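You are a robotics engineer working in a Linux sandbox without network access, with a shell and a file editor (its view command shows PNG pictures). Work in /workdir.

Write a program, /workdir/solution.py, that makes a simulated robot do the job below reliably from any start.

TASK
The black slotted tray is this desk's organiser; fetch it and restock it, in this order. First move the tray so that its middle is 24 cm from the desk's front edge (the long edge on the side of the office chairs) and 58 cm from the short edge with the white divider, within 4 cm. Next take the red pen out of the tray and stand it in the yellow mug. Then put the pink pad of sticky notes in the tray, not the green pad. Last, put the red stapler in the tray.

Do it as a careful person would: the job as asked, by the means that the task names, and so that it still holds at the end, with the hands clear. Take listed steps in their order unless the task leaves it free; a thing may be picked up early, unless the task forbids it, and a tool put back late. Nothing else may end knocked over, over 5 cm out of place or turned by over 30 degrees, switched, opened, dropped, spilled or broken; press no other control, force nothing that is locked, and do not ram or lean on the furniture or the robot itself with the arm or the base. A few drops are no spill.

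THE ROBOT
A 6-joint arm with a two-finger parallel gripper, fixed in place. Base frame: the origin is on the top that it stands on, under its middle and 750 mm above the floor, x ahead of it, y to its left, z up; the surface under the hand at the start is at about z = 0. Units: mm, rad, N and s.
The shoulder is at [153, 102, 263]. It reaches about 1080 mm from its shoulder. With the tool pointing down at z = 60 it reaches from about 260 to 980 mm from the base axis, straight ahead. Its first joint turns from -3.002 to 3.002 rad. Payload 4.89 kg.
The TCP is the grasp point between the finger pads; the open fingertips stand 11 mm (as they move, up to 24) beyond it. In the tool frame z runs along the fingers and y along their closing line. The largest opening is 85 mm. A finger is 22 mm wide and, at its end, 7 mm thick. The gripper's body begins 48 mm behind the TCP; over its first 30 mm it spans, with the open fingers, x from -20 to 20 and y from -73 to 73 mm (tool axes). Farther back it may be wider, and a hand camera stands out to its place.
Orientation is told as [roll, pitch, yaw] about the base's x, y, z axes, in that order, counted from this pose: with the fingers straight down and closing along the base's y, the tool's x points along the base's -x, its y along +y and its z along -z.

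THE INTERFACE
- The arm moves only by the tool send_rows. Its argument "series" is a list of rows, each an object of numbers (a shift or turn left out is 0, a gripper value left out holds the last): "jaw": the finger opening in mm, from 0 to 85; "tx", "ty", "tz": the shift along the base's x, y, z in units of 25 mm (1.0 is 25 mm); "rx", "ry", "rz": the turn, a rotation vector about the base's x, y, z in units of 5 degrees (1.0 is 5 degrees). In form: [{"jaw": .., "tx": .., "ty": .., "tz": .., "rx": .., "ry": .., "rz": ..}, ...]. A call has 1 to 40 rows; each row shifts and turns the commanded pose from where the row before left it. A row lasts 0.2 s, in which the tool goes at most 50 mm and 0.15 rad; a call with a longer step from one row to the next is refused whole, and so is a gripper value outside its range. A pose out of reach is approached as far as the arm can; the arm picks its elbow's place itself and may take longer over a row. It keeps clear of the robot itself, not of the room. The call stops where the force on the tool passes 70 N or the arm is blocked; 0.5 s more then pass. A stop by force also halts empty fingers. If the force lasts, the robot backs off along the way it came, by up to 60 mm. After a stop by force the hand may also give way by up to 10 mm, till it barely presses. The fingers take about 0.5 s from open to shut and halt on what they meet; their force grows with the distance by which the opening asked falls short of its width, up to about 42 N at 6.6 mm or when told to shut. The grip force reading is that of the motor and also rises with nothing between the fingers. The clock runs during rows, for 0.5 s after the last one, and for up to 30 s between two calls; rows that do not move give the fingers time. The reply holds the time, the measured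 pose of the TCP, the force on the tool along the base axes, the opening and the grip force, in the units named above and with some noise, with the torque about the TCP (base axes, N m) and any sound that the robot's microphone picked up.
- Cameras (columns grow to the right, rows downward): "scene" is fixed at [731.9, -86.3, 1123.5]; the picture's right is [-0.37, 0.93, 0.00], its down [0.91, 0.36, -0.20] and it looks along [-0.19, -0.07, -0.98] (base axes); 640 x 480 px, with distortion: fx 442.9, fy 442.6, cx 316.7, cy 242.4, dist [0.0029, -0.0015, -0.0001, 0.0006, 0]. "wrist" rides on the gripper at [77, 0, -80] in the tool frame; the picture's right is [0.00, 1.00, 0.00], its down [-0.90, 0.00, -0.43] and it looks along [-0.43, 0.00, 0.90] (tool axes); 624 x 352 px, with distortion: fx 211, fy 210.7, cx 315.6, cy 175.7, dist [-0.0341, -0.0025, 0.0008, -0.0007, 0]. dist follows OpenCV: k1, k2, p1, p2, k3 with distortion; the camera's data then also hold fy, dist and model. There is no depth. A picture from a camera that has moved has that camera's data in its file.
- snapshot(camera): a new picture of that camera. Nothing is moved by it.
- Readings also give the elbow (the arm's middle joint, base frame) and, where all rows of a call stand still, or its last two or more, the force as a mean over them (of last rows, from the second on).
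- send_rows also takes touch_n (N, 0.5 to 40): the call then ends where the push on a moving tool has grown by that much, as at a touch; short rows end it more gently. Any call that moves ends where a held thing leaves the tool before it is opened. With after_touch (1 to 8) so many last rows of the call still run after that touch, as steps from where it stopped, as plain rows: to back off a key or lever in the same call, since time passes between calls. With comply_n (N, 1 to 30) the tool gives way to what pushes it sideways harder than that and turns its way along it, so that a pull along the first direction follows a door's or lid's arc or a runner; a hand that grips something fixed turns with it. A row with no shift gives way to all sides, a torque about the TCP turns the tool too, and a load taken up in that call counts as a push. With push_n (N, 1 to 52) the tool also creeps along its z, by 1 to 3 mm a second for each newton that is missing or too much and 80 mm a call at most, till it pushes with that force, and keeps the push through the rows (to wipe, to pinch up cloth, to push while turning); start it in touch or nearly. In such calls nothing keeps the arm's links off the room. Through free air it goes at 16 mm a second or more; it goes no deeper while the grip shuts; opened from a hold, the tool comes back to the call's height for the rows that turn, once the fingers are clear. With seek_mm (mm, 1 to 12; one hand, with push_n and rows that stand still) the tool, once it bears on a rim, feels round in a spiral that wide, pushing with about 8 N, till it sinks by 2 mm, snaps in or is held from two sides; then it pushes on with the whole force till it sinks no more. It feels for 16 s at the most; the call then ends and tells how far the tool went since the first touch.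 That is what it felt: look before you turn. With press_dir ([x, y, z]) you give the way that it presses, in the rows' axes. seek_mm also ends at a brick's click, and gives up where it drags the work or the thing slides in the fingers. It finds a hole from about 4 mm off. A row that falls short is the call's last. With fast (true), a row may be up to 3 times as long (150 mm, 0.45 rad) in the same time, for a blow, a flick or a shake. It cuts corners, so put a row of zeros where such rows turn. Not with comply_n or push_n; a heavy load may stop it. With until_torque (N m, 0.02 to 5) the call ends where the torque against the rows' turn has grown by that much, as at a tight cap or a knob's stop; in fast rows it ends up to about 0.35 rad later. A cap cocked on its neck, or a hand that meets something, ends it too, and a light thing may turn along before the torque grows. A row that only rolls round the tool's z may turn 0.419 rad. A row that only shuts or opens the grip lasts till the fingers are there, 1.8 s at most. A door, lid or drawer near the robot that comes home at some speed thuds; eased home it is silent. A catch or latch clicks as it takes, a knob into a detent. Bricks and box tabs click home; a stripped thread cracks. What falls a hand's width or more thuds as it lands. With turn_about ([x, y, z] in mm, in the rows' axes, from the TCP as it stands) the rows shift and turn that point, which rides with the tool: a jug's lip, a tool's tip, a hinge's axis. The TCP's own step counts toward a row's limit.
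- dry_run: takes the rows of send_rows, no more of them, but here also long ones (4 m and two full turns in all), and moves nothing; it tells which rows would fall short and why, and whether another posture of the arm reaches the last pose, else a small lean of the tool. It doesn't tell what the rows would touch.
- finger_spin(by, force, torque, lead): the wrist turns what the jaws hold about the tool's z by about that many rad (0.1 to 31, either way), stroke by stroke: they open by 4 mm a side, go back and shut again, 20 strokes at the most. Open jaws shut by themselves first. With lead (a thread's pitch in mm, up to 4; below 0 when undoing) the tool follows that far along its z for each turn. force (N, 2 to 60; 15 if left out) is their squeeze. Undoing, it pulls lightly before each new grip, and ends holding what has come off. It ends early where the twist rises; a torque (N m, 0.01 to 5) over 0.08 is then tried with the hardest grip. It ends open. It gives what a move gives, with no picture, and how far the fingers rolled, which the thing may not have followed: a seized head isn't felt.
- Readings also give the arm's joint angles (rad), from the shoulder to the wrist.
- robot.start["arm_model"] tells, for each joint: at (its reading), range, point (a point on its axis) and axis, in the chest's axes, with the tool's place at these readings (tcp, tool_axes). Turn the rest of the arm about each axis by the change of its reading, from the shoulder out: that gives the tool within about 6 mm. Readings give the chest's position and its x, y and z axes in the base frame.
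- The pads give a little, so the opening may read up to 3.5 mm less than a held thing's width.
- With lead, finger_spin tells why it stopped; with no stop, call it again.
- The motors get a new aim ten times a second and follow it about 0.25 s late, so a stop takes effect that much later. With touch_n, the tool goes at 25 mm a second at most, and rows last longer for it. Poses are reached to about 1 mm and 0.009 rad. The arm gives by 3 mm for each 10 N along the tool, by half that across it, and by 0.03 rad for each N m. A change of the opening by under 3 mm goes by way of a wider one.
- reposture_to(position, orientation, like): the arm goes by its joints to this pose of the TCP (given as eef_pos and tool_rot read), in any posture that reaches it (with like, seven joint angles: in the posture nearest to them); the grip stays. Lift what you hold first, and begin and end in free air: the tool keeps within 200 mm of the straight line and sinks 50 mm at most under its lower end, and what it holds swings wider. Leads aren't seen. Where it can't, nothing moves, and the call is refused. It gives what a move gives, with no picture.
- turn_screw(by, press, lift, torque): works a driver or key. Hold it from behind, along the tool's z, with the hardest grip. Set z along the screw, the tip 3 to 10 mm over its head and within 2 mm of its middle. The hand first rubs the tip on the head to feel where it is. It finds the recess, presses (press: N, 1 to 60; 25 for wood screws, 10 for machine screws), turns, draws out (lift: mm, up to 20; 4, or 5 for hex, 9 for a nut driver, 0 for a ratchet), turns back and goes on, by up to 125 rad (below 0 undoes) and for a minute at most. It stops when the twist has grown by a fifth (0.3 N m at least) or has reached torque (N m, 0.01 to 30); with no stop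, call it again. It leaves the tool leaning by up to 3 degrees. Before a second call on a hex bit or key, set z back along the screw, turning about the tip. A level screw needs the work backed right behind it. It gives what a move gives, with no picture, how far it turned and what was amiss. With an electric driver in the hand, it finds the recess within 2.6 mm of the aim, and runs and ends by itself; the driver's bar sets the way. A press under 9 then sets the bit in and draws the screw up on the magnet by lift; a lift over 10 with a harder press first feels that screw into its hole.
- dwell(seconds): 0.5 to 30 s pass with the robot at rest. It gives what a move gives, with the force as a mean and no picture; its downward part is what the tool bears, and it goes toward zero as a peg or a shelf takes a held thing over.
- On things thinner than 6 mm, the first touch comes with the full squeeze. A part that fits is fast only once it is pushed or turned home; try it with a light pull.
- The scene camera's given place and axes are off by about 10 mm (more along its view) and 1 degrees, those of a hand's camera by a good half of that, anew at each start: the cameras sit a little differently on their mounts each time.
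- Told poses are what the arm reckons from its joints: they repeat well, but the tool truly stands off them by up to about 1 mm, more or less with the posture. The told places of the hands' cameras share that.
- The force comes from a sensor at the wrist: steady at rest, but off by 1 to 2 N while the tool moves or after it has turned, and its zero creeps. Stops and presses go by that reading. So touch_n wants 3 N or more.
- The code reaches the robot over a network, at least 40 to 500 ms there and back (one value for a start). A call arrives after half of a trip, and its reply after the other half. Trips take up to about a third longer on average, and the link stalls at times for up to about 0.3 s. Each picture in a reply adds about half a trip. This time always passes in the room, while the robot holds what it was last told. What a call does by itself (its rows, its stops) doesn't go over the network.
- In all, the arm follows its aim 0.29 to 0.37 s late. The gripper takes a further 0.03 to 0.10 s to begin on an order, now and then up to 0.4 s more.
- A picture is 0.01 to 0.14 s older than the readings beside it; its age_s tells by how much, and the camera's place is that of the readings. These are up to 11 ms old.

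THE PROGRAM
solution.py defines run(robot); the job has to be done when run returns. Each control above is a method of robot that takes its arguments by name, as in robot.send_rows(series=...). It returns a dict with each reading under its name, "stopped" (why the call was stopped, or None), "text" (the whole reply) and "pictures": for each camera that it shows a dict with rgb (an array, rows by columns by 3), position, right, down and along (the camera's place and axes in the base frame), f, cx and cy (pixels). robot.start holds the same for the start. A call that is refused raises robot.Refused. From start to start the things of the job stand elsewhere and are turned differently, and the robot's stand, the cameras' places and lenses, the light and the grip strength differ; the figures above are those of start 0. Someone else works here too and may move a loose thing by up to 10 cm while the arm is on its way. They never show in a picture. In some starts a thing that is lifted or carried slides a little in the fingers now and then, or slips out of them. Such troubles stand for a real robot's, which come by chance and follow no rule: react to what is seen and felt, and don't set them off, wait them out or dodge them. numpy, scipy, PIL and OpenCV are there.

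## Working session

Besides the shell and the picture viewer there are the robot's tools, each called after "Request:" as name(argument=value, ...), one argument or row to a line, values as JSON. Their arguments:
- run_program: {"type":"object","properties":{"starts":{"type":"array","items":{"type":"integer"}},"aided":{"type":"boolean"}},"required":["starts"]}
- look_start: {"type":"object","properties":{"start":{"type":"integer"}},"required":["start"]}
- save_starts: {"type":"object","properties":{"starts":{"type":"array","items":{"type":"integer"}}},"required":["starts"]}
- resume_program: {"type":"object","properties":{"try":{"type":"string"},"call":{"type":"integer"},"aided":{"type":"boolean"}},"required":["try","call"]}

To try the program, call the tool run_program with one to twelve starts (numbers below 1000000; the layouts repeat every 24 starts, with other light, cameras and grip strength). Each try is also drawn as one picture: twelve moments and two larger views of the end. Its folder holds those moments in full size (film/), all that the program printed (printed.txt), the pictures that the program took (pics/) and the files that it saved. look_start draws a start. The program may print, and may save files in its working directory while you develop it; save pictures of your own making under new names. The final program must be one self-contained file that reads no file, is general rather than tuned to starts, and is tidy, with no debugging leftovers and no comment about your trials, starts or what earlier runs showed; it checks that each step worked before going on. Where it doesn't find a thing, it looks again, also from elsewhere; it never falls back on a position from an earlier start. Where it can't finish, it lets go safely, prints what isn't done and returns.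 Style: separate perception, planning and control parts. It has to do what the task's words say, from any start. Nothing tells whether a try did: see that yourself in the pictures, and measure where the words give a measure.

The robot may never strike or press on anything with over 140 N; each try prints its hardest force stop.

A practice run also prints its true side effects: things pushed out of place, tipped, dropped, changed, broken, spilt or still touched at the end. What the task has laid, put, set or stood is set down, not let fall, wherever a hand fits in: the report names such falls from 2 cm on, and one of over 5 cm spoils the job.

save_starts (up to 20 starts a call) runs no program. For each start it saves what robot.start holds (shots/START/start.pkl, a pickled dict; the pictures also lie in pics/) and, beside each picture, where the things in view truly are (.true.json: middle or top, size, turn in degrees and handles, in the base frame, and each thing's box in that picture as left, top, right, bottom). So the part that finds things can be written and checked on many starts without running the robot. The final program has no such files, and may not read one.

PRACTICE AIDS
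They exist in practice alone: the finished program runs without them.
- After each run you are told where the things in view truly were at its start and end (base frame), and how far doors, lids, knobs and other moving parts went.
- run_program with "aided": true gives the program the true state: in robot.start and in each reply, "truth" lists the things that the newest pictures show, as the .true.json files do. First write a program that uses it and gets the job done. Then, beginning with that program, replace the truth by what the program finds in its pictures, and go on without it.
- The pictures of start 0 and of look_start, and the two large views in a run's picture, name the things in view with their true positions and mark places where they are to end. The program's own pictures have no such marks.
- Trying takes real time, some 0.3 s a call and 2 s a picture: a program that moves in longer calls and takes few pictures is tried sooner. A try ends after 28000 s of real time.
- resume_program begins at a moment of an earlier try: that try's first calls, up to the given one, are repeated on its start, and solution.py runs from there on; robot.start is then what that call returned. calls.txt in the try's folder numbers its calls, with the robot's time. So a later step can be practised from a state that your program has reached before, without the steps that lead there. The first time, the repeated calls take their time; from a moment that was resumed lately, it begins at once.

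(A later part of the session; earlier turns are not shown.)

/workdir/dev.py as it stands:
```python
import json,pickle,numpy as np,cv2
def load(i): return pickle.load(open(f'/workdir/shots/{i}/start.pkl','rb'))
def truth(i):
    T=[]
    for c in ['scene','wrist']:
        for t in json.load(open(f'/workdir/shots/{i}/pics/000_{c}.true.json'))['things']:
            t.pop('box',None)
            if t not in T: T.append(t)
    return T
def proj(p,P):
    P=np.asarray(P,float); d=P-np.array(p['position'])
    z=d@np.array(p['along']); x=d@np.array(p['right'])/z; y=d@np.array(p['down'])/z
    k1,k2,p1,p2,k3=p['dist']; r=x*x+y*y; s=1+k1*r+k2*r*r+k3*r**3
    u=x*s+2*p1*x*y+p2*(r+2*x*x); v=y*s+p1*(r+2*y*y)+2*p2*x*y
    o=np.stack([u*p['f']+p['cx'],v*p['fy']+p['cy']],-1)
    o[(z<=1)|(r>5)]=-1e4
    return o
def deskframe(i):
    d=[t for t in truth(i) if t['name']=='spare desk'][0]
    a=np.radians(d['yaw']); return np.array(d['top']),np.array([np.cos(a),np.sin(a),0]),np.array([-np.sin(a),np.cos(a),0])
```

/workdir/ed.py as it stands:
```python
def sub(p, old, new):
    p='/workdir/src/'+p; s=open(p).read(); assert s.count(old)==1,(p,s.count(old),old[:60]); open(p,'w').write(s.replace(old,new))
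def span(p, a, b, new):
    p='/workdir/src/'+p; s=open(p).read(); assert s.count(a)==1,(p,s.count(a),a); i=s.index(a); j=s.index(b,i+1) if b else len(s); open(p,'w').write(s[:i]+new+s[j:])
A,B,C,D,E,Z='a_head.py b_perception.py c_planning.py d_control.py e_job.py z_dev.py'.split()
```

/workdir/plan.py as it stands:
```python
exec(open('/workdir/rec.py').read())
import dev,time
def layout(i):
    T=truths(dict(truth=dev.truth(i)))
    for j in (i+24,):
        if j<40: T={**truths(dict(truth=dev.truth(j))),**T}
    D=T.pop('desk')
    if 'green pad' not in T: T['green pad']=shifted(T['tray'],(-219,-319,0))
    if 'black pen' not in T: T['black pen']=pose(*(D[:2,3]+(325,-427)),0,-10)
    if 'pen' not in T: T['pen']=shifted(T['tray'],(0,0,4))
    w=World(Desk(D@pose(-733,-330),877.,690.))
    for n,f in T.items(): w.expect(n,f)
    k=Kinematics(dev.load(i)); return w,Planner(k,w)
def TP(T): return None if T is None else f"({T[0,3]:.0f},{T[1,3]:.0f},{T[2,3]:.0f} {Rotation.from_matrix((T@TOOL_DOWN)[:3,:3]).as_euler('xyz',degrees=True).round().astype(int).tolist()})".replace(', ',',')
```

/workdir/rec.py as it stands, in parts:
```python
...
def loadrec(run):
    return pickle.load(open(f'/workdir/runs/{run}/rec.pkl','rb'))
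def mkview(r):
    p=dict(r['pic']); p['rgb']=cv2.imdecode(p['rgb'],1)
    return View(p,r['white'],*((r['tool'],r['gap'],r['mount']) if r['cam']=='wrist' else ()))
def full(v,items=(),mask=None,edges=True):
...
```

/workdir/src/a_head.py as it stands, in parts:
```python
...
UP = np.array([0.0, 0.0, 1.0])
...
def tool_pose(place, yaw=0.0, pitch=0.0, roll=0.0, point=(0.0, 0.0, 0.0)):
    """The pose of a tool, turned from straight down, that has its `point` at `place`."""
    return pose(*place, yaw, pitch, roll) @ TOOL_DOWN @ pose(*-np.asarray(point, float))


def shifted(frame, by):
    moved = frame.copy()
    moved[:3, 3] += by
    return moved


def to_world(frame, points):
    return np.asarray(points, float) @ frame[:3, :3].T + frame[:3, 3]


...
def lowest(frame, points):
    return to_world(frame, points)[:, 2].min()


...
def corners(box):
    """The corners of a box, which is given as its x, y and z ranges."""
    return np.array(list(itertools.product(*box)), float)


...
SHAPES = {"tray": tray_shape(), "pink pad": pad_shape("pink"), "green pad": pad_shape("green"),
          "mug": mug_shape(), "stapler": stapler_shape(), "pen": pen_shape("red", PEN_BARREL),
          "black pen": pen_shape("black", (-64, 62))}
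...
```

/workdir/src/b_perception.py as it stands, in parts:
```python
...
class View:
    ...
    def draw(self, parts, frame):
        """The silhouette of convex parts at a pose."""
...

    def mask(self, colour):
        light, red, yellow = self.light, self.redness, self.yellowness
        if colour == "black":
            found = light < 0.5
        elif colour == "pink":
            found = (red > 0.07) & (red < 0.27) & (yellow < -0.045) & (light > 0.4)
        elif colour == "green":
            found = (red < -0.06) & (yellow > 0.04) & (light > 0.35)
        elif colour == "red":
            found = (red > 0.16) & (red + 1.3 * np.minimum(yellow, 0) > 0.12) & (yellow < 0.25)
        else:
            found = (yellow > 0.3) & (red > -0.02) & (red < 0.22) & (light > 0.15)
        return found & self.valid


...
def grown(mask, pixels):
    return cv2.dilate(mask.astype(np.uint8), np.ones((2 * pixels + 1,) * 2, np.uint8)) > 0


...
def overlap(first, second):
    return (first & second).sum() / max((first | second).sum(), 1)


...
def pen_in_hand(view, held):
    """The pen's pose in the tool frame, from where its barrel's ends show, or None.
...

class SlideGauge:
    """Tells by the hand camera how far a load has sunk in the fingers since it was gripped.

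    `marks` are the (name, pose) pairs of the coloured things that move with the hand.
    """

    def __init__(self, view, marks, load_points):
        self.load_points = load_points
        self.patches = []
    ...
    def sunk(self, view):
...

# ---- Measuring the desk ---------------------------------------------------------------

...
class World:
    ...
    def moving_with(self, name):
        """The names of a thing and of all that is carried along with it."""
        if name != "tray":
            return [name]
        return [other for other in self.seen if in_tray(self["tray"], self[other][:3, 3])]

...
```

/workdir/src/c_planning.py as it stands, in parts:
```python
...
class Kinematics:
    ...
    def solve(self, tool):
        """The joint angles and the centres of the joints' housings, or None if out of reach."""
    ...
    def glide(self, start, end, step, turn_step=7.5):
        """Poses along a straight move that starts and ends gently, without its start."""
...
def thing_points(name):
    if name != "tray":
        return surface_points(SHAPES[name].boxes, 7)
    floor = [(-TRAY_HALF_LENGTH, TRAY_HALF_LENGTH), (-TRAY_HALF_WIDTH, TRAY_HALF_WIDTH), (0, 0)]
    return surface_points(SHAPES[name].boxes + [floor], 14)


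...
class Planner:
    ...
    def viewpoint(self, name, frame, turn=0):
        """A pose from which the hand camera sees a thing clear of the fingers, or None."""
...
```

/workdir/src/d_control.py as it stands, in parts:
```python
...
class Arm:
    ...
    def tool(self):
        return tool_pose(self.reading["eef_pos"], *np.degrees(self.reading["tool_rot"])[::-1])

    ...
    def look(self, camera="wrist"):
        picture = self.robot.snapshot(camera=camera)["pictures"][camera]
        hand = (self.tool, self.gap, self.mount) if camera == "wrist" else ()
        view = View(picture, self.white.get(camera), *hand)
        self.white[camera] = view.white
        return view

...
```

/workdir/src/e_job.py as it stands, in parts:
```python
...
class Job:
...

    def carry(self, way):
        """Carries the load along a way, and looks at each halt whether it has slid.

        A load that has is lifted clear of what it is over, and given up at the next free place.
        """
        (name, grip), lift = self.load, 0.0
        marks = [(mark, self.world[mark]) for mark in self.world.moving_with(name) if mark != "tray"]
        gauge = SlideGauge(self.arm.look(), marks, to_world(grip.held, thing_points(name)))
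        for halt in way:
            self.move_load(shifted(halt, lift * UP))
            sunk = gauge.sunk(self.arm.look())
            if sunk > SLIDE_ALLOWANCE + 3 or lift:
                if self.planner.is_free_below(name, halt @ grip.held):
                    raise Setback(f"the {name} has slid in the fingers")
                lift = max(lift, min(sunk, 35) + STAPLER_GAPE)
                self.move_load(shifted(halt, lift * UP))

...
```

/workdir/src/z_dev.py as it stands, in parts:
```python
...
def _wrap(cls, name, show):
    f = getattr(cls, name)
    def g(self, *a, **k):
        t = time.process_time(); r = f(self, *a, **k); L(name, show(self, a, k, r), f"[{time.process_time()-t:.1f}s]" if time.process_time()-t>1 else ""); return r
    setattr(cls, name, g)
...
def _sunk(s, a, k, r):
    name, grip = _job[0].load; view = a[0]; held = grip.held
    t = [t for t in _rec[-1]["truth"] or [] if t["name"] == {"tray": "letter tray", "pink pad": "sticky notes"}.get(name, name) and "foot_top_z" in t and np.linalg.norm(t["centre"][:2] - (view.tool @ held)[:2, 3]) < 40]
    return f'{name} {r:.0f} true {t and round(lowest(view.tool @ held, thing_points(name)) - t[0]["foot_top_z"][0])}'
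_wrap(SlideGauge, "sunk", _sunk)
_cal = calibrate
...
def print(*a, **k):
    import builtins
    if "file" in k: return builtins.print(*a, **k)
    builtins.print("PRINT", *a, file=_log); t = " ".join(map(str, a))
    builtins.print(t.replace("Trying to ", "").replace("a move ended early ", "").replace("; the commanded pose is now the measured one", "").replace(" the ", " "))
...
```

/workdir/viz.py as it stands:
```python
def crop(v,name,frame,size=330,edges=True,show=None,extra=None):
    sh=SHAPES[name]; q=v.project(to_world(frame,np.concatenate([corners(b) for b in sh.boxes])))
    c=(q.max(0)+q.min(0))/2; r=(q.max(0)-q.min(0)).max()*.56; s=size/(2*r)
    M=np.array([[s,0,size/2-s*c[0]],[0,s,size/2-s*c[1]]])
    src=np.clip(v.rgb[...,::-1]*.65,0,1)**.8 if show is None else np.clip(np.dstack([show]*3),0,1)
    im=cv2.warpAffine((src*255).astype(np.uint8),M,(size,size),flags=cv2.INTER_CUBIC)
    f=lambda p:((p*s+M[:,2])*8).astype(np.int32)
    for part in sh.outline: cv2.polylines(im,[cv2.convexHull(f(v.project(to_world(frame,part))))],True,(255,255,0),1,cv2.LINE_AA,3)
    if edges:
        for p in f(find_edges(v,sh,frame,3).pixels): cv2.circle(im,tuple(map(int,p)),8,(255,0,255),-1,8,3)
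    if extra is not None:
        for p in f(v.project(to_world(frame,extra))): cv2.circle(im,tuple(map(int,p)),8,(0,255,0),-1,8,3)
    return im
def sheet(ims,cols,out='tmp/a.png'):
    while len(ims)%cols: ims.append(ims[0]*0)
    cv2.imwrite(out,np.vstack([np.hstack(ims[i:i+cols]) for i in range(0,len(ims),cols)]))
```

Request:
run_program(
  starts=[3,6,10,7,8,9,12,14,15,16],
  aided=true,
)

```text
start 3: the program ran to its end; ended at 320 s after 179 calls; force stops 0; side effects: none; picture: runs/018_start3/film.png
truly, at the start (base frame, mm): letter tray middle [605.0, -328.0, 33.0], turned 45.0 degrees; spare desk top [477.0, -329.0, 0.0], turned -45.0 degrees; pen middle [605.0, -328.0, 9.0], turned -45.0 degrees; mug middle [427.0, 32.0, 48.0], turned 180.0 degrees; sticky notes middle [253.0, -494.0, 5.0], turned 117.0 degrees; letter tray top [605.0, -328.0, 4.0], turned 45.0 degrees; stapler middle [528.0, -575.0, 16.0], turned 74.0 degrees; sticky notes middle [386.0, -646.0, 5.0], turned -45.0 degrees; stapler arm middle [529.0, -573.0, 41.0], turned to -0.0 degrees (shut 0.0, open 9.0)
truly, at the end (base frame, mm): letter tray middle [316.0, -298.0, 33.0], turned 57.0 degrees; spare desk top [477.0, -329.0, 0.0], turned -45.0 degrees; pen middle [429.0, 49.0, 75.0], turned -50.0 degrees; mug middle [427.0, 32.0, 48.0], turned 180.0 degrees; sticky notes middle [258.0, -261.0, 9.0], turned 147.0 degrees; letter tray top [316.0, -298.0, 4.0], turned 57.0 degrees; stapler middle [384.0, -344.0, 20.0], turned 57.0 degrees; stapler arm middle [384.0, -343.0, 45.0], turned to -0.0 degrees (shut 0.0, open 9.0); sticky notes middle [386.0, -646.0, 5.0], turned -45.0 degrees
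truly, parts that move: stapler arm turns from 0 (shut) to 9 (open) degrees: -0 at the start, -0 to -0 on the way, -0 at the end; cable flap turns from 0 (shut) to 88 (open) degrees: 37 at the start, 37 to 37 on the way, 37 at the end
put pink pad in tray: fingers met something on their way round pink pad.
The job is done.

start 6: the program ran to its end; ended at 374 s after 203 calls; force stops 0; side effects: none; picture: runs/018_start6/film.png
truly, at the start (base frame, mm): letter tray middle [569.0, -173.0, 33.0], turned 45.0 degrees; spare desk top [477.0, -258.0, 0.0], turned -45.0 degrees; pen middle [569.0, -173.0, 9.0], turned -45.0 degrees; mug middle [416.0, 255.0, 48.0], turned -69.0 degrees; sticky notes middle [414.0, -575.0, 5.0], turned -10.0 degrees; letter tray top [569.0, -173.0, 4.0], turned 45.0 degrees; stapler middle [699.0, -447.0, 16.0], turned 36.0 degrees
truly, at the end (base frame, mm): letter tray middle [311.0, -215.0, 33.0], turned 9.0 degrees; spare desk top [477.0, -258.0, 0.0], turned -45.0 degrees; pen middle [392.0, 288.0, 76.0], turned -41.0 degrees; mug middle [416.0, 255.0, 48.0], turned -69.0 degrees; sticky notes middle [327.0, -143.0, 9.0], turned 9.0 degrees; letter tray top [311.0, -215.0, 4.0], turned 9.0 degrees; stapler middle [326.0, -295.0, 20.0], turned 9.0 degrees; stapler arm middle [327.0, -295.0, 45.0], turned to -0.0 degrees (shut 0.0, open 9.0); sticky notes middle [350.0, -491.0, 5.0], turned -45.0 degrees
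truly, parts that move: stapler arm turns from 0 (shut) to 9 (open) degrees: -0 at the start, -0 to -0 on the way, -0 at the end; cable flap turns from 0 (shut) to 88 (open) degrees: 37 at the start, 37 to 37 on the way, 37 at the end
stand red pen in mug: (stopped in row 5: held thing left tool).
The job is done.

start 10: the program ran to its end; ended at 889 s after 376 calls; force stops 0; side effects: letter tray was dropped, not set down; letter tray was let fall 7 cm into its place; picture: runs/018_start10/film.png
truly, at the start (base frame, mm): letter tray middle [755.0, -178.0, 33.0], turned 45.0 degrees; spare desk top [548.0, -258.0, 0.0], turned -45.0 degrees; pen middle [755.0, -178.0, 9.0], turned -45.0 degrees; mug middle [566.0, 139.0, 48.0], turned -24.0 degrees; sticky notes middle [639.0, -370.0, 5.0], turned -125.0 degrees; letter tray top [755.0, -178.0, 4.0], turned 45.0 degrees; stapler middle [837.0, -493.0, 16.0], turned -123.0 degrees
truly, at the end (base frame, mm): letter tray middle [346.0, -130.0, 33.0], turned 46.0 degrees; spare desk top [548.0, -258.0, 0.0], turned -45.0 degrees; pen middle [532.0, 164.0, 76.0], turned -51.0 degrees; mug middle [566.0, 139.0, 48.0], turned -24.0 degrees; sticky notes middle [199.0, -99.0, 9.0], turned -135.0 degrees; letter tray top [346.0, -130.0, 4.0], turned 46.0 degrees; stapler middle [682.0, -272.0, 16.0], turned -135.0 degrees
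truly, parts that move: stapler arm turns from 0 (shut) to 9 (open) degrees: -0 at the start, -0 to 2.1 on the way, -0 at the end; cable flap turns from 0 (shut) to 88 (open) degrees: 37 at the start, 37 to 37 on the way, 37 at the end
stand red pen in mug: pen has slid in fingers.
move tray to its place: (it fell short).
move tray to its place: tray slipped out of fingers.
move tray to its place: tray is no longer where it was.
move tray to its place: tray is no longer where it was.
move tray to its place: tray is no longer where it was.
move tray to its place: tray is no longer where it was.
move tray to its place: tray is no longer where it was.
move tray to its place: (it fell short).
move tray to its place: tray is no longer where it was.
Stopping: could not move tray to its place.
Not done: move tray to its place.

start 7: the program ran to its end; ended at 371 s after 217 calls; force stops 0; side effects: none; picture: runs/018_start7/film.png
truly, at the start (base frame, mm): letter tray middle [726.0, -207.0, 33.0], turned 45.0 degrees; spare desk top [513.0, -293.0, 0.0], turned -45.0 degrees; pen middle [726.0, -207.0, 9.0], turned -45.0 degrees; mug middle [429.0, 107.0, 48.0], turned 72.0 degrees; sticky notes middle [721.0, -472.0, 5.0], turned -36.0 degrees; letter tray top [726.0, -207.0, 4.0], turned 45.0 degrees; stapler middle [553.0, -720.0, 16.0], turned 151.0 degrees
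truly, at the end (base frame, mm): letter tray middle [347.0, -250.0, 33.0], turned 57.0 degrees; spare desk top [513.0, -293.0, 0.0], turned -45.0 degrees; pen middle [416.0, 92.0, 66.0], turned -38.0 degrees; mug middle [429.0, 107.0, 48.0], turned 72.0 degrees; sticky notes middle [288.0, -213.0, 9.0], turned -33.0 degrees; letter tray top [347.0, -250.0, 4.0], turned 57.0 degrees; stapler middle [414.0, -295.0, 20.0], turned 57.0 degrees; stapler arm middle [415.0, -294.0, 45.0], turned to -0.0 degrees (shut 0.0, open 9.0); sticky notes middle [507.0, -525.0, 5.0], turned -45.0 degrees
truly, parts that move: stapler arm turns from 0 (shut) to 9 (open) degrees: -0 at the start, -0 to -0 on the way, -0 at the end; cable flap turns from 0 (shut) to 88 (open) degrees: 37 at the start, 37 to 37 on the way, 37 at the end
stand red pen in mug: (stopped in row 12: held thing left tool).
The job is done.

start 8: the program ran to its end; ended at 463 s after 212 calls; force stops 0; side effects: none; picture: runs/018_start8/film.png
truly, at the start (base frame, mm): letter tray middle [627.0, -230.0, 33.0], turned 45.0 degrees; spare desk top [513.0, -293.0, 0.0], turned -45.0 degrees; pen middle [627.0, -230.0, 9.0], turned -45.0 degrees; mug middle [530.0, 156.0, 48.0], turned -18.0 degrees; sticky notes middle [524.0, -667.0, 5.0], turned 104.0 degrees; letter tray top [627.0, -230.0, 4.0], turned 45.0 degrees; stapler middle [672.0, -653.0, 16.0], turned 154.0 degrees; sticky notes middle [408.0, -549.0, 5.0], turned -45.0 degrees
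truly, at the end (base frame, mm): letter tray middle [345.0, -256.0, 33.0], turned 57.0 degrees; spare desk top [513.0, -293.0, 0.0], turned -45.0 degrees; pen middle [507.0, 168.0, 64.0], turned -41.0 degrees; mug middle [530.0, 156.0, 48.0], turned -18.0 degrees; sticky notes middle [287.0, -218.0, 9.0], turned 57.0 degrees; letter tray top [345.0, -256.0, 4.0], turned 57.0 degrees; stapler middle [412.0, -301.0, 20.0], turned 56.0 degrees; stapler arm middle [413.0, -300.0, 45.0], turned to -0.0 degrees (shut 0.0, open 9.0); sticky notes middle [408.0, -549.0, 5.0], turned -45.0 degrees
truly, parts that move: stapler arm turns from 0 (shut) to 9 (open) degrees: -0 at the start, -0 to -0 on the way, -0 at the end; cable flap turns from 0 (shut) to 88 (open) degrees: 37 at the start, 37 to 37 on the way, 37 at the end
stand red pen in mug: pen has slid in fingers.
stand red pen in mug: pen is not between fingers.
The job is done.

start 9: the program ran to its end; ended at 294 s after 174 calls; force stops 0; side effects: none; picture: runs/018_start9/film.png
truly, at the start (base frame, mm): letter tray middle [678.0, -256.0, 33.0], turned 45.0 degrees; spare desk top [548.0, -258.0, 0.0], turned -45.0 degrees; pen middle [678.0, -256.0, 9.0], turned -45.0 degrees; mug middle [616.0, 106.0, 48.0], turned -70.0 degrees; sticky notes middle [598.0, -504.0, 5.0], turned -100.0 degrees; letter tray top [678.0, -256.0, 4.0], turned 45.0 degrees; stapler middle [785.0, -533.0, 16.0], turned -149.0 degrees
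truly, at the end (base frame, mm): letter tray middle [374.0, -214.0, 33.0], turned 41.0 degrees; spare desk top [548.0, -258.0, 0.0], turned -45.0 degrees; pen middle [595.0, 141.0, 75.0], turned -51.0 degrees; mug middle [616.0, 106.0, 48.0], turned -70.0 degrees; sticky notes middle [329.0, -164.0, 9.0], turned -139.0 degrees; letter tray top [374.0, -214.0, 4.0], turned 41.0 degrees; stapler middle [426.0, -277.0, 20.0], turned 41.0 degrees; stapler arm middle [427.0, -276.0, 45.0], turned to -0.0 degrees (shut 0.0, open 9.0); sticky notes middle [458.0, -574.0, 5.0], turned -45.0 degrees
truly, parts that move: stapler arm turns from 0 (shut) to 9 (open) degrees: -0 at the start, -0 to -0 on the way, -0 at the end; cable flap turns from 0 (shut) to 88 (open) degrees: 37 at the start, 37 to 37 on the way, 37 at the end
The job is done.

start 12: the program ran to its end; ended at 565 s after 280 calls; force stops 0; side effects: none; picture: runs/018_start12/film.png
truly, at the start (base frame, mm): letter tray middle [645.0, -249.0, 33.0], turned 45.0 degrees; spare desk top [513.0, -293.0, 0.0], turned -45.0 degrees; pen middle [645.0, -249.0, 9.0], turned -45.0 degrees; mug middle [349.0, 144.0, 48.0], turned 98.0 degrees; sticky notes middle [747.0, -513.0, 5.0], turned 177.0 degrees; letter tray top [645.0, -249.0, 4.0], turned 45.0 degrees; stapler middle [581.0, -588.0, 16.0], turned -114.0 degrees; sticky notes middle [426.0, -567.0, 5.0], turned -45.0 degrees; stapler arm middle [581.0, -589.0, 41.0], turned to -0.0 degrees (shut 0.0, open 9.0)
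truly, at the end (base frame, mm): letter tray middle [350.0, -249.0, 33.0], turned 57.0 degrees; spare desk top [513.0, -293.0, 0.0], turned -45.0 degrees; pen middle [334.0, 144.0, 76.0], turned -44.0 degrees; mug middle [349.0, 144.0, 48.0], turned 98.0 degrees; sticky notes middle [291.0, -213.0, 9.0], turned 147.0 degrees; letter tray top [350.0, -249.0, 4.0], turned 57.0 degrees; stapler middle [416.0, -294.0, 20.0], turned -122.0 degrees; stapler arm middle [415.0, -295.0, 45.0], turned to -0.0 degrees (shut 0.0, open 9.0); sticky notes middle [426.0, -567.0, 5.0], turned -45.0 degrees
truly, parts that move: stapler arm turns from 0 (shut) to 9 (open) degrees: -0 at the start, -0 to -0 on the way, -0 at the end; cable flap turns from 0 (shut) to 88 (open) degrees: 37 at the start, 37 to 37 on the way, 37 at the end
stand red pen in mug: pen has slid in fingers.
stand red pen in mug: (it fell short).
stand red pen in mug: (it fell short).
stand red pen in mug: (it fell short).
stand red pen in mug: pen has slid in fingers.
put stapler in tray: stapler is not between fingers.
put pink pad in tray: (it fell short).
put pink pad in tray: (it fell short).
put pink pad in tray: (it fell short).
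put pink pad in tray: (it fell short).
put pink pad in tray: (it fell short).
put pink pad in tray: (it fell short).
put pink pad in tray: (it fell short).
put pink pad in tray: (it fell short).
put pink pad in tray: (it fell short).
put pink pad in tray: (it fell short).
put pink pad in tray: (it fell short).
put pink pad in tray: (it fell short).
The job is done.

start 14: the program ran to its end; ended at 414 s after 219 calls; force stops 0; side effects: none; picture: runs/018_start14/film.png
truly, at the start (base frame, mm): letter tray middle [629.0, -304.0, 33.0], turned 45.0 degrees; spare desk top [513.0, -293.0, 0.0], turned -45.0 degrees; pen middle [629.0, -304.0, 9.0], turned -45.0 degrees; mug middle [513.0, -69.0, 48.0], turned 39.0 degrees; sticky notes middle [569.0, -522.0, 5.0], turned 37.0 degrees; letter tray top [629.0, -304.0, 4.0], turned 45.0 degrees; stapler middle [751.0, -592.0, 16.0], turned -72.0 degrees
truly, at the end (base frame, mm): letter tray middle [348.0, -246.0, 33.0], turned 57.0 degrees; spare desk top [513.0, -293.0, 0.0], turned -45.0 degrees; pen middle [481.0, -65.0, 76.0], turned -38.0 degrees; mug middle [513.0, -69.0, 48.0], turned 39.0 degrees; sticky notes middle [289.0, -210.0, 9.0], turned 57.0 degrees; letter tray top [348.0, -246.0, 4.0], turned 57.0 degrees; stapler middle [415.0, -292.0, 20.0], turned -123.0 degrees; stapler arm middle [414.0, -293.0, 45.0], turned to -0.0 degrees (shut 0.0, open 9.0); sticky notes middle [410.0, -622.0, 5.0], turned -45.0 degrees
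truly, parts that move: stapler arm turns from 0 (shut) to 9 (open) degrees: -0 at the start, -0 to -0 on the way, -0 at the end; cable flap turns from 0 (shut) to 88 (open) degrees: 37 at the start, 37 to 37 on the way, 37 at the end
put pink pad in tray: (stopped in row 12: held thing left tool).
The job is done.

start 15: the program ran to its end; ended at 273 s after 169 calls; force stops 0; side effects: none; picture: runs/018_start15/film.png
truly, at the start (base frame, mm): letter tray middle [643.0, -176.0, 33.0], turned 45.0 degrees; spare desk top [548.0, -258.0, 0.0], turned -45.0 degrees; pen middle [643.0, -176.0, 9.0], turned -45.0 degrees; mug middle [462.0, 13.0, 48.0], turned -143.0 degrees; sticky notes middle [547.0, -416.0, 5.0], turned 139.0 degrees; letter tray top [643.0, -176.0, 4.0], turned 45.0 degrees; stapler middle [752.0, -488.0, 16.0], turned 101.0 degrees
truly, at the end (base frame, mm): letter tray middle [374.0, -212.0, 33.0], turned 41.0 degrees; spare desk top [548.0, -258.0, 0.0], turned -45.0 degrees; pen middle [457.0, 39.0, 75.0], turned -40.0 degrees; mug middle [462.0, 13.0, 48.0], turned -143.0 degrees; sticky notes middle [328.0, -162.0, 9.0], turned 131.0 degrees; letter tray top [374.0, -212.0, 4.0], turned 41.0 degrees; stapler middle [426.0, -276.0, 20.0], turned 41.0 degrees; stapler arm middle [427.0, -275.0, 45.0], turned to -0.0 degrees (shut 0.0, open 9.0); sticky notes middle [424.0, -494.0, 5.0], turned -45.0 degrees
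truly, parts that move: stapler arm turns from 0 (shut) to 9 (open) degrees: -0 at the start, -0 to -0 on the way, -0 at the end
The job is done.

start 16: the program ran to its end; ended at 568 s after 293 calls; force stops 0; side effects: none; picture: runs/018_start16/film.png
truly, at the start (base frame, mm): letter tray middle [716.0, -217.0, 33.0], turned 45.0 degrees; spare desk top [513.0, -293.0, 0.0], turned -45.0 degrees; pen middle [716.0, -217.0, 9.0], turned -45.0 degrees; mug middle [509.0, 26.0, 48.0], turned 81.0 degrees; sticky notes middle [732.0, -542.0, 5.0], turned 31.0 degrees; letter tray top [716.0, -217.0, 4.0], turned 45.0 degrees; stapler middle [619.0, -613.0, 16.0], turned 117.0 degrees
truly, at the end (base frame, mm): letter tray middle [342.0, -255.0, 33.0], turned 57.0 degrees; spare desk top [513.0, -293.0, 0.0], turned -45.0 degrees; pen middle [490.0, 28.0, 76.0], turned -51.0 degrees; mug middle [509.0, 26.0, 48.0], turned 81.0 degrees; sticky notes middle [283.0, -218.0, 9.0], turned 57.0 degrees; letter tray top [342.0, -255.0, 4.0], turned 57.0 degrees; stapler middle [410.0, -302.0, 20.0], turned 57.0 degrees; stapler arm middle [411.0, -301.0, 45.0], turned to -0.0 degrees (shut 0.0, open 9.0); sticky notes middle [497.0, -535.0, 5.0], turned -45.0 degrees
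truly, parts that move: stapler arm turns from 0 (shut) to 9 (open) degrees: -0 at the start, -0 to 2 on the way, -0 at the end; cable flap turns from 0 (shut) to 88 (open) degrees: 37 at the start, 37 to 37 on the way, 37 at the end
stand red pen in mug: pen has slid in fingers.
stand red pen in mug: (stopped in row 11: held thing left tool).
put stapler in tray: stapler has slid in fingers.
put stapler in tray: stapler has slid in fingers.
put stapler in tray: stapler has slid in fingers.
The job is done.
```

```bash
cd /workdir && ./ev 018
```

```text
018_start3 MOVE:stickynotes30@201.4 sunk:pink6/-1
018_start6 sunk:tray3/6 sunk:pen8/2 sunk:pink6/4 sunk:pink6/5
018_start7
018_start8 sunk:pen7/-1 sunk:pen16/-1
018_start9
018_start10 sunk:pen42/35 sunk:pen8/3 sunk:stap12/33 sunk:stap9/33 sunk:stap12/33 sunk:stap9/33
018_start12 sunk:peninf/0 sunk:pen16/2
018_start14 sunk:pen8/-1 sunk:pen7/0
018_start15
018_start16 sunk:pen30/31 sunk:stap26/34 sunk:stap15/34 sunk:stap21/30
```

```bash
cd /workdir && f(){ sed -e "s/'//g" -e 's/\.0\b//g' -e 's/, /,/g' -e 's/  */ /g' | cut -c1-$1; }; grep -B3 -A1 -m3 "fell short" runs/018_start12/log.txt | f 330;  echo; grep -B3 -A2 -m2 "pad in the tray: a move" runs/018_start12/log.txt | f 330; echo; grep -B4 -A6 -m1 "fell short" runs/018_start10/log.txt | f 330;  grep -B8 -A2 -m1 "tray slipped" runs/018_start10/log.txt | f 250; grep -B2 "sunk stapler" runs/018_start1[06]/log.txt | grep -E -o "gap=[0-9.]+|sunk stapler.*" | paste - - | tr '\n' ';' | sed 's/sunk stapler//g'
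```

```text
send n=2 t=139 (310,-229,28.1 [0,-0,-33]) gap=30 g=0 F=[-1,-0.1,-0.2] 
send n=10 t=141.8 (310,-229,188.9 [0,-0,-33]) gap=30 g=0 F=[-0.8,0,-1] 
send n=13 t=144 (302,-30,205.6 [1,-10,-25]) gap=30 g=0 F=[-1.3,1.3,-0.3] [(out of reach,approached as far as the arm can,"row 7 (row 7: the arm would meet the robots body; short by 9 mm and 0.017 rad)")] 
PRINT Trying to stand the red pen in the mug: a move ended early (it fell short).
send n=6 t=145 (302,-30,205.8 [1,-9,-25]) gap=30 g=0 F=[-1.5,0.2,-0.1] [(out of reach,approached as far as the arm can,"row 1 (row 1: the arm would meet the robots body; short by 12 mm and 0.017 rad)")] 
PRINT Trying to stand the red pen in the mug: a move ended early (it fell short).
send n=6 t=146.1 (302,-30,205.8 [1,-9,-25]) gap=30 g=0 F=[-1.6,0.3,-0.4] [(out of reach,approached as far as the arm can,"row 1 (row 1: the arm would meet the robots body; short by 13 mm and 0.017 rad)")] 
PRINT Trying to stand the red pen in the mug: a move ended early (it fell short).
send n=22 t=151.3 (431,40,374.8 [0,25,55]) gap=85 g=0 F=[-2.6,0,1.4] 

snap 77 w look_at:mug<locate:mug 
locate mug (353.6,127,0 y100.1) [ 0.7 1. 330.52] 
send n=13 t=435 (299,37,215 [2,-11,-24]) gap=85 g=0 F=[-2.2,0.6,1.2] [(out of reach,approached as far as the arm can,"row 5 (row 5: the arm would meet the robots body; short by 17 mm and 0.035 rad)")] 
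PRINT Trying to put the pink pad in the tray: a move ended early (it fell short).
send n=10 t=436 (299,37,215.1 [2,-11,-24]) gap=85 g=0 F=[-2.3,0.5,1.2] [(out of reach,approached as far as the arm can,"row 1 (row 1: the arm would meet the robots body; short by 8 mm and 0.017 rad)")] 
PRINT Trying to put the pink pad in the tray: a move ended early (it fell short).
send n=10 t=437 (299,37,215.1 [2,-11,-24]) gap=85 g=0 F=[-1.7,0.8,0.8] [(out of reach,approached as far as the arm can,"row 1 (row 1: the arm would meet the robots body; short by 8 mm and 0.017 rad)")] 
PRINT Trying to put the pink pad in the tray: a move ended early (it fell short).

confirm tray m=0.66 d=2.7
send n=3 t=603.4 (388,-46,51.4 [-3,-0,-45]) gap=2.6 g=25 F=[0.5,0.4,2] [0.2,0.29,0.05] T:lettertray[300,-135,33,45,0] stickynotes[250,-85,9,-135,0] 
snap 104 w carry:tray<transfer:tray<move_tray:pink pad 
send n=8 t=606.4 (382,-45,164 [-3,1,-45]) gap=7.3 g=29 F=[-15.2,-1.5,-26] [0.63,-0.05,-0.1] T:SLID letter tray [-7,11,49] [303,-132,96,47,19] stickynotes[182,-87,30,-132,19] 
PRINT Trying to move the tray to its place: a move ended early (it fell short).
send n=37 {touch_n: 4} t=607.7 (382,-46,162.7 [-2,1,-45]) gap=6.9 g=28 F=[6,-3.1,-13.5] [0.32,-0.27,0.12] row 3: the force on the tool chang T:stickynotes[177,-92,28,-133,19] 
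send n=37 {touch_n: 4} t=609.1 (383,-46,160.3 [-1,1,-45]) gap=6.3 g=29 F=[7.2,-0.1,-11.9] [0.42,-0.43,0.06] row 3: the force on the tool chang T:SLID letter tray [1,-2,-5] [304,-132,94,47,18] 
send n=2 t=611.5 (383,-46,159.4 [-1,2,-44]) gap=34 g=0 F=[0,-0.3,0.8] T:lettertray[311,-130,33,46,0] stickynotes[176,-98,9,-134,0] 
send n=2 t=612.8 (382,-45,191.3 [-3,1,-45]) gap=34 g=0 F=[-0.8,-0.3,0.1] 
send n=22 t=618.1 (258,-172,343.2 [0,14,-135]) gap=34 g=0 F=[-0.8,0.2,-1.1] 
send n=1 t=619.2 (257,-171,343.2 [0,15,-135]) gap=85 g=0 F=[-0.1,0.5,-1.3] 
approach tray (312.2,-129.5,0 y-43.7) -> ((399,-39,51.8 [-3,0,-44]),34,5,(464,-123,171.8 [-3,0,-44]),(377.2,-213.9,0 y-43.7)) mark (377.2,-213.9,0 y-45) [6.1s]
send n=6 t=649.7 (398,-39,109.8 [-3,-0,-43]) gap=34 g=0 F=[-0.2,-0.8,0.4] 
send n=20 {touch_n: 5} t=654.6 (398,-39,51.8 [-3,-0,-43]) gap=34 g=0 F=[0.7,0.6,0.1] 
snap 109 w take:tray<transfer:tray<move_tray:pink pad 
confirm tray m=0.78 d=1.2
send n=3 t=656.9 (398,-39,51.9 [-3,-0,-44]) gap=2.6 g=24 F=[1,0.3,-0.2] [-0.18,-0.12,0.11] 
snap 110 w carry:tray<transfer:tray<move_tray:pink pad 
send n=8 t=659.9 (396,-38,170.5 [-2,-0,-44]) gap=11.6 g=29 F=[-2.6,0.7,-8.1] [0.38,-0.88,-0.14] T:SLID letter tray [-9,10,37] [322,-128,112,49,24] stickynotes[197,-97,31,-132,24] 
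PRINT Trying to move the tray to its place: the tray slipped out of the fingers.
send n=2 t=661.4 (399,-39,172 [-3,0,-44]) gap=34 g=0 F=[0.3,0.4,0.1] T:lettertray[346,-130,33,46,0] stickynotes[199,-99,9,-135,0] 
send n=2 t=662.8 (398,-39,189.2 [-3,0,-44]) gap=34 g=0 F=[0.1,0.5,0.1] 
gap=37.3	 0 true 1 ;gap=35.6	 12 true 33 ;gap=35.6	 9 true 33 ;gap=35.6	 9 true 33 ;gap=35.6	 9 true 33 ;gap=35.6	 12 true 33 ;gap=35.6	 9 true 33 ;gap=35.6	 0 true 0 ;gap=35.6	 -0 true 2 ;gap=35.6	 0 true 3 ;gap=38.0	 0 true -1 ;gap=35.5	 26 true 34 ;gap=38.0	 0 true 0 ;gap=38.0	 0 true 0 ;gap=37.2	 15 true 34 ;gap=38.0	 0 true 0 ;gap=38.0	 0 true 1 ;gap=38.0	 0 true 0 ;gap=38.0	 0 true 1 ;gap=35.2	 21 true 30 ;gap=35.2	 21 true 30 ;gap=38.0	 0 true 0 ;gap=38.0	 0 true 1 ;
```

```bash
cd /workdir && cat > tmp/t.py <<'E'
exec(open('/workdir/rec.py').read())
import re
ims=[]
for run,pat in (('018_start10','stapler 12 true 33'),('018_start16','stapler 15 true 34'),('018_start12','pen inf'),('018_start8','pen 16')):
    R=loadrec(run); ref=None
    for l in open(f'runs/{run}/log.txt'):
        m=re.match(r'snap (\d+) w (\w+)',l)
        if m:
            k=int(m[1])
            if m[2]=='take': ref=k+1
        if pat in l: break
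    for i in (ref,k):
        v=mkview(R[i]); ims.append(full(v,[],mask=v.mask('red')&~(cv2.erode(v.mask('red').astype(np.uint8),np.ones((3,3)))>0),edges=False)[30:,352-85:352+85])
sheet(ims,8)
E
python3 tmp/t.py
```

```text
(no output)
```

View /workdir/tmp/a.png

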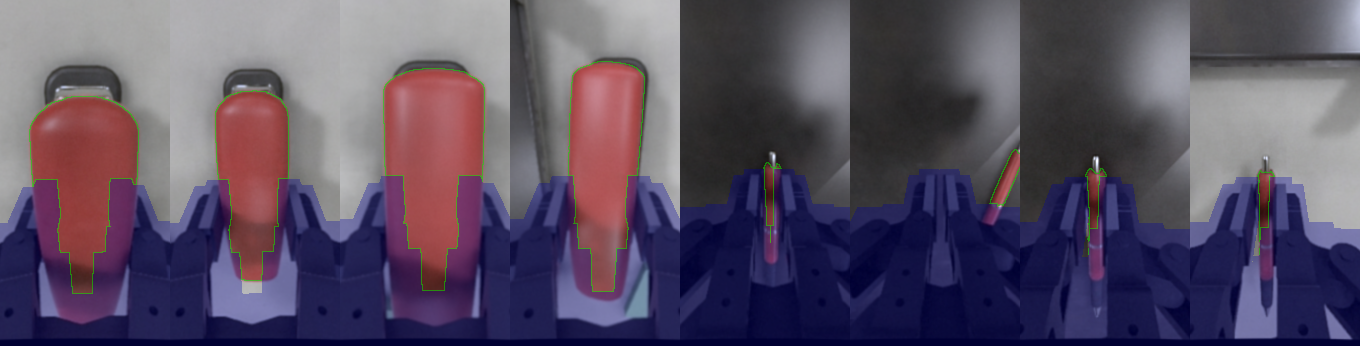

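```bash
cd /workdir && cat > gauge.py <<'E'
exec(open('/workdir/rec.py').read())
import re,collections
S=collections.defaultdict(list)
for run in sorted(sum((glob.glob(f'runs/{a}_*') for a in sys.argv[1:]),[])):
    R=loadrec(run[5:]); ref=None
    for l in open(f'{run}/log.txt'):
        m=re.match(r'snap (\d+) w (\w+)',l)
        if m:
            k=int(m[1])
            if m[2]=='take': ref=k+1; v0=None
        m=re.match(r'sunk (\D+) (-?\w+) true (-?\d+)',l)
        if m:
            nm=m[1]; v0=v0 or mkview(R[ref]); v=mkview(R[k]); t=int(m[3]); held=R[k]['held']
            if nm=='pen':
                a,b=pen_in_hand(v0,held),pen_in_hand(v,held); x=99 if b is None or a is None else lowest(v.tool@a,thing_points('pen'))-lowest(v.tool@b,thing_points('pen'))
                if v.gap<3: continue
            else:
                mk='pen' if nm=='tray' else nm
                if mk not in R[ref]['seen']: continue
                sh=SHAPES[mk]; reg=grown(v0.draw(sh.outline,R[ref]['seen'][mk]),15)&v0.valid&v.valid
                x=100*overlap(v0.mask(sh.colour)&reg,v.mask(sh.colour)&reg)
            S[nm,'ok' if t<4 else 'small' if t<11 else 'BIG'].append(round(x))
for k in sorted(S):
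    x=sorted(S[k]); print(k,len(x),x if len(x)<16 else (x[:6],x[len(x)//2],x[-6:]))
E
python3 gauge.py 018
```

```text
('pen', 'BIG') 2 [23, 99]
('pen', 'ok') 72 ([-1, -1, -1, -1, -1, -1], 0, [0, 0, 0, 0, 0, 0])
('pen', 'small') 20 ([-1, -1, -1, -1, -1, 0], 0, [0, 0, 0, 0, 0, 0])
('pink pad', 'ok') 64 ([91, 91, 92, 92, 92, 92], 98, [99, 99, 99, 99, 99, 99])
('pink pad', 'small') 10 [85, 86, 86, 86, 86, 87, 91, 91, 92, 92]
('stapler', 'BIG') 10 [69, 77, 78, 78, 78, 78, 78, 80, 82, 83]
('stapler', 'ok') 65 ([88, 89, 89, 89, 89, 89], 99, [100, 100, 100, 100, 100, 100])
('tray', 'ok') 51 ([67, 67, 67, 68, 68, 68], 75, [79, 80, 80, 85, 85, 86])
('tray', 'small') 2 [52, 52]
```

```bash
cd /workdir && cat > tmp/e.py <<'EOF'
exec(open('/workdir/ed.py').read())
span(B,"class SlideGauge:","# ---- Measuring the desk",'''def pen_sinkage(before, after, held):
    """How far the held pen's lowest point has sunk between two views of the hand camera."""
    poses = [pen_in_hand(view, held) for view in (before, after)]
    if any(frame is None for frame in poses):
        return np.inf
    first, second = (lowest(after.tool @ frame, corners(SHAPES["pen"].boxes[0])) for frame in poses)
    return first - second


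def sinkage(before, after, name, frame):
    """How far a thing that moves with the hand has sunk between two views of the hand camera.

    It was at `frame` in the first; as it sinks, it shrinks towards the picture's middle.
    """
    shape = SHAPES[name]
    drawn = [before.draw(shape.outline, shifted(frame, -depth * UP)) for depth in range(0, 41, 8)]
    region = grown(np.any(drawn, axis=0), 12)
    offsets = [np.abs(np.nonzero(view.coloured(shape.colour) & region)[1] - view.lens[0, 2])
               for view in (before, after)]
    if len(offsets[0]) < 200:
        return 0.0
    if len(offsets[1]) < 0.2 * len(offsets[0]):
        return np.inf
    below = before.camera[2, 3] - to_world(frame, shape.outline[0])[:, 2].mean()
    return below * (offsets[0].mean() / offsets[1].mean() - 1)


''')
sub(B,'''    def mask(self, colour):
        light,''','''    def mask(self, colour):
        return self.coloured(colour) & self.valid

    def coloured(self, colour):
        light,''')
sub(B,"        return found & self.valid\n","        return found\n")
sub(E,'''        marks = [(mark, self.world[mark]) for mark in self.world.moving_with(name) if mark != "tray"]
        gauge = SlideGauge(self.arm.look(), marks, to_world(grip.held, thing_points(name)))
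''','''        gripped = self.arm.look()
''')
sub(E,"sunk = gauge.sunk(self.arm.look())","sunk = self.sunk(gripped, self.arm.look())")
sub(E,'''    def carry(self, way):''','''    def sunk(self, gripped, view):
        """How far the load has sunk in the fingers; the tray is judged by what lies in it."""
        name, grip = self.load
        if name == "pen":
            return pen_sinkage(gripped, view, grip.held)
        return min((sinkage(gripped, view, mark, self.world[mark])
                    for mark in self.world.moving_with(name) if mark != "tray"), default=0.0)

    def carry(self, way):''')
sub(Z,'_wrap(SlideGauge, "sunk", _sunk)','_wrap(Job, "sunk", _sunk)')
sub(Z,"view = a[0]; held","view = a[1]; held")
s=open('gauge.py').read()
s=s.replace("x=100*overlap(v0.mask(sh.colour)&reg,v.mask(sh.colour)&reg)","x=min(99,sinkage(v0,v,mk,R[ref]['seen'][mk]))"); open('gauge.py','w').write(s)
EOF
python3 tmp/e.py; python3 gauge.py 018; cat > tmp/t.py <<'E'
exec(open('/workdir/plan.py').read())
w,p=layout(12); k=p.kinematics; k.limits[2,1]=170
for t in (tool_pose((302,-30,205),-25,-10),tool_pose((299,37,215),-24,-11),tool_pose((310,-229,189),-33),p.viewpoint('mug',w['mug'])): print(TP(t),k.solve(t)[0].round(),k.solve(t)[1].round().tolist())
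print([round(k.solve(t)[0][2]) for t in k.glide(tool_pose((310,-229,189),-33),p.viewpoint('mug',w['mug']),45)], k.pivot,k.offset)
E
python3 tmp/t.py; cut -c1-90 runs/014_start6/log.txt | sed 's/np.float64//g' | head -48 | paste - - 
```

```text
('pen', 'BIG') 2 [23, 99]
('pen', 'ok') 72 ([-1, -1, -1, -1, -1, -1], 0, [0, 0, 0, 0, 0, 0])
('pen', 'small') 20 ([-1, -1, -1, -1, -1, 0], 0, [0, 0, 0, 0, 0, 0])
('pink pad', 'ok') 64 ([-1, -1, -1, -1, -1, -1], 0, [1, 1, 1, 2, 3, 4])
('pink pad', 'small') 10 [2, 3, 3, 3, 3, 3, 3, 3, 4, 4]
('stapler', 'BIG') 10 [22, 22, 23, 23, 23, 23, 24, 24, 24, 30]
('stapler', 'ok') 65 ([-3, -3, -3, -3, -3, -3], 0, [0, 0, 1, 1, 1, 1])
('tray', 'ok') 51 ([1, 1, 1, 1, 1, 1], 1, [2, 2, 2, 2, 2, 2])
('tray', 'small') 2 [4, 4]
(302,-30,205 [0,-10,-25]) [-44. -49. 156. 117.  87. -19.] [[165.0, 107.0, 263.0], [193.0, 57.0, 427.0], [100.0, -39.0, 427.0], [264.0, -12.0, 443.0]]
(299,37,215 [0,-11,-24]) [-25. -49. 155. 117.  90.  -1.] [[124.0, 136.0, 263.0], [168.0, 97.0, 434.0], [111.0, -24.0, 434.0], [257.0, 56.0, 453.0]]
(310,-229,189 [0,0,-33]) [-66. -13. 142. 129.  90. -33.] [[197.0, 61.0, 263.0], [269.0, -138.0, 431.0], [147.0, -193.0, 431.0], [310.0, -229.0, 431.0]]
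(293,144,221 [0,-17,-17]) [ 10. -37. 154. 132.  98.  25.] [[34.0, 148.0, 263.0], [128.0, 148.0, 425.0], [151.0, 16.0, 425.0], [223.0, 164.0, 452.0]]
[142, 144, 147, 150, 152, 154, 156, 156, 156, 156, 155, 154, 154] [ 6.010e+01 -1.000e-01  2.628e+02] 133.88015999999996
PRINT [[-166.0, 166.0], [-91.0, 108.0], [13.0, 162.0], [-62.0, 269.0], [-166.0, 166.0], [-	-50 25 0 0 0 r 320 mine 304 (159, 248, 166, 267) True
-50 130 0 0 0 r 280 mine 256 (159, 219, 118, 372) True	-50 250 0 0 0 r 232 mine 232 (147, 194, 65, 492) True
-50 350 0 0 0 r 192 mine 232 (132, 194, 65, 592) False	-50 25 20 0 0 r 264 mine 216 (154, 273, 201, 281) True
-50 25 -20 0 0 r 392 mine 384 (160, 242, 156, 225) True	-50 220 -20 0 0 r 288 mine 312 (156, 194, 64, 428) True
-50 25 0 25 0 r 344 mine 256 (149, 284, 216, 278) True	-50 25 0 -25 0 r 312 mine 304 (159, 254, 178, 231) True
-50 120 76 0 -60 r 224 mine 192 (130, 376, 329, 276) True	-50 230 76 0 -60 r 192 mine 192 (131, 350, 299, 386) False
-50 120 76 0 60 r 192 mine 192 (146, 336, 289, 270) False	-20 25 0 0 0 r 344 mine 328 (159, 264, 198, 267) True
-20 130 0 0 0 r 304 mine 280 (159, 233, 150, 372) True	-20 250 0 0 0 r 248 mine 256 (147, 203, 91, 492) True
-20 350 0 0 0 r 216 mine 256 (132, 203, 91, 592) True	-20 25 20 0 0 r 248 mine 240 (160, 256, 187, 282) True
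-20 25 -20 0 0 r 416 mine 400 (159, 258, 190, 223) True	-20 220 -20 0 0 r 320 mine 336 (157, 203, 90, 424) True
-20 25 0 25 0 r 304 mine 288 (159, 252, 173, 280) True	-20 25 0 -25 0 r 328 mine 312 (159, 261, 204, 235) True
-20 120 76 0 -60 r 192 mine 192 (139, 350, 297, 276) False	-20 230 76 0 -60 r 208 mine 192 (134, 363, 313, 386) True
-20 120 76 0 60 r 208 mine 192 (143, 350, 319, 272) True	10 25 0 0 0 r 344 mine 328 (159, 258, 210, 267) True
10 130 0 0 0 r 312 mine 280 (158, 230, 172, 372) True	10 250 0 0 0 r 248 mine 256 (147, 190, 101, 492) True
10 350 0 0 0 r 216 mine 256 (132, 190, 101, 592) True	10 25 20 0 0 r 256 mine 240 (159, 257, 209, 283) True
10 25 -20 0 0 r 416 mine 408 (159, 252, 202, 222) True	10 220 -20 0 0 r 328 mine 336 (157, 191, 101, 421) True
10 25 0 25 0 r 320 mine 312 (160, 259, 198, 277) True	10 25 0 -25 0 r 320 mine 304 (159, 247, 211, 241) True
10 120 76 0 -60 r 216 mine 192 (140, 369, 326, 276) True	10 230 76 0 -60 r 240 mine 192 (133, 389, 350, 386) True
10 120 76 0 60 r 200 mine 192 (141, 346, 330, 273) True	35 25 0 0 0 r 336 mine 320 (159, 245, 215, 267) True
35 130 0 0 0 r 296 mine 272 (159, 209, 170, 372) True	35 250 0 0 0 r 232 mine 248 (147, 171, 111, 492) True
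35 350 0 0 0 r 200 mine 248 (132, 171, 111, 592) True	35 25 20 0 0 r 248 mine 232 (158, 245, 214, 285) True
35 25 -20 0 0 r 408 mine 392 (159, 240, 208, 220) True	35 220 -20 0 0 r 320 mine 328 (157, 172, 112, 418) True
35 25 0 25 0 r 320 mine 304 (159, 253, 209, 275) True	35 25 0 -25 0 r 304 mine 280 (158, 228, 208, 245) True
35 120 76 0 -60 r 200 mine 192 (143, 355, 319, 276) True	35 230 76 0 -60 r 256 mine 192 (131, 402, 374, 386) True
```

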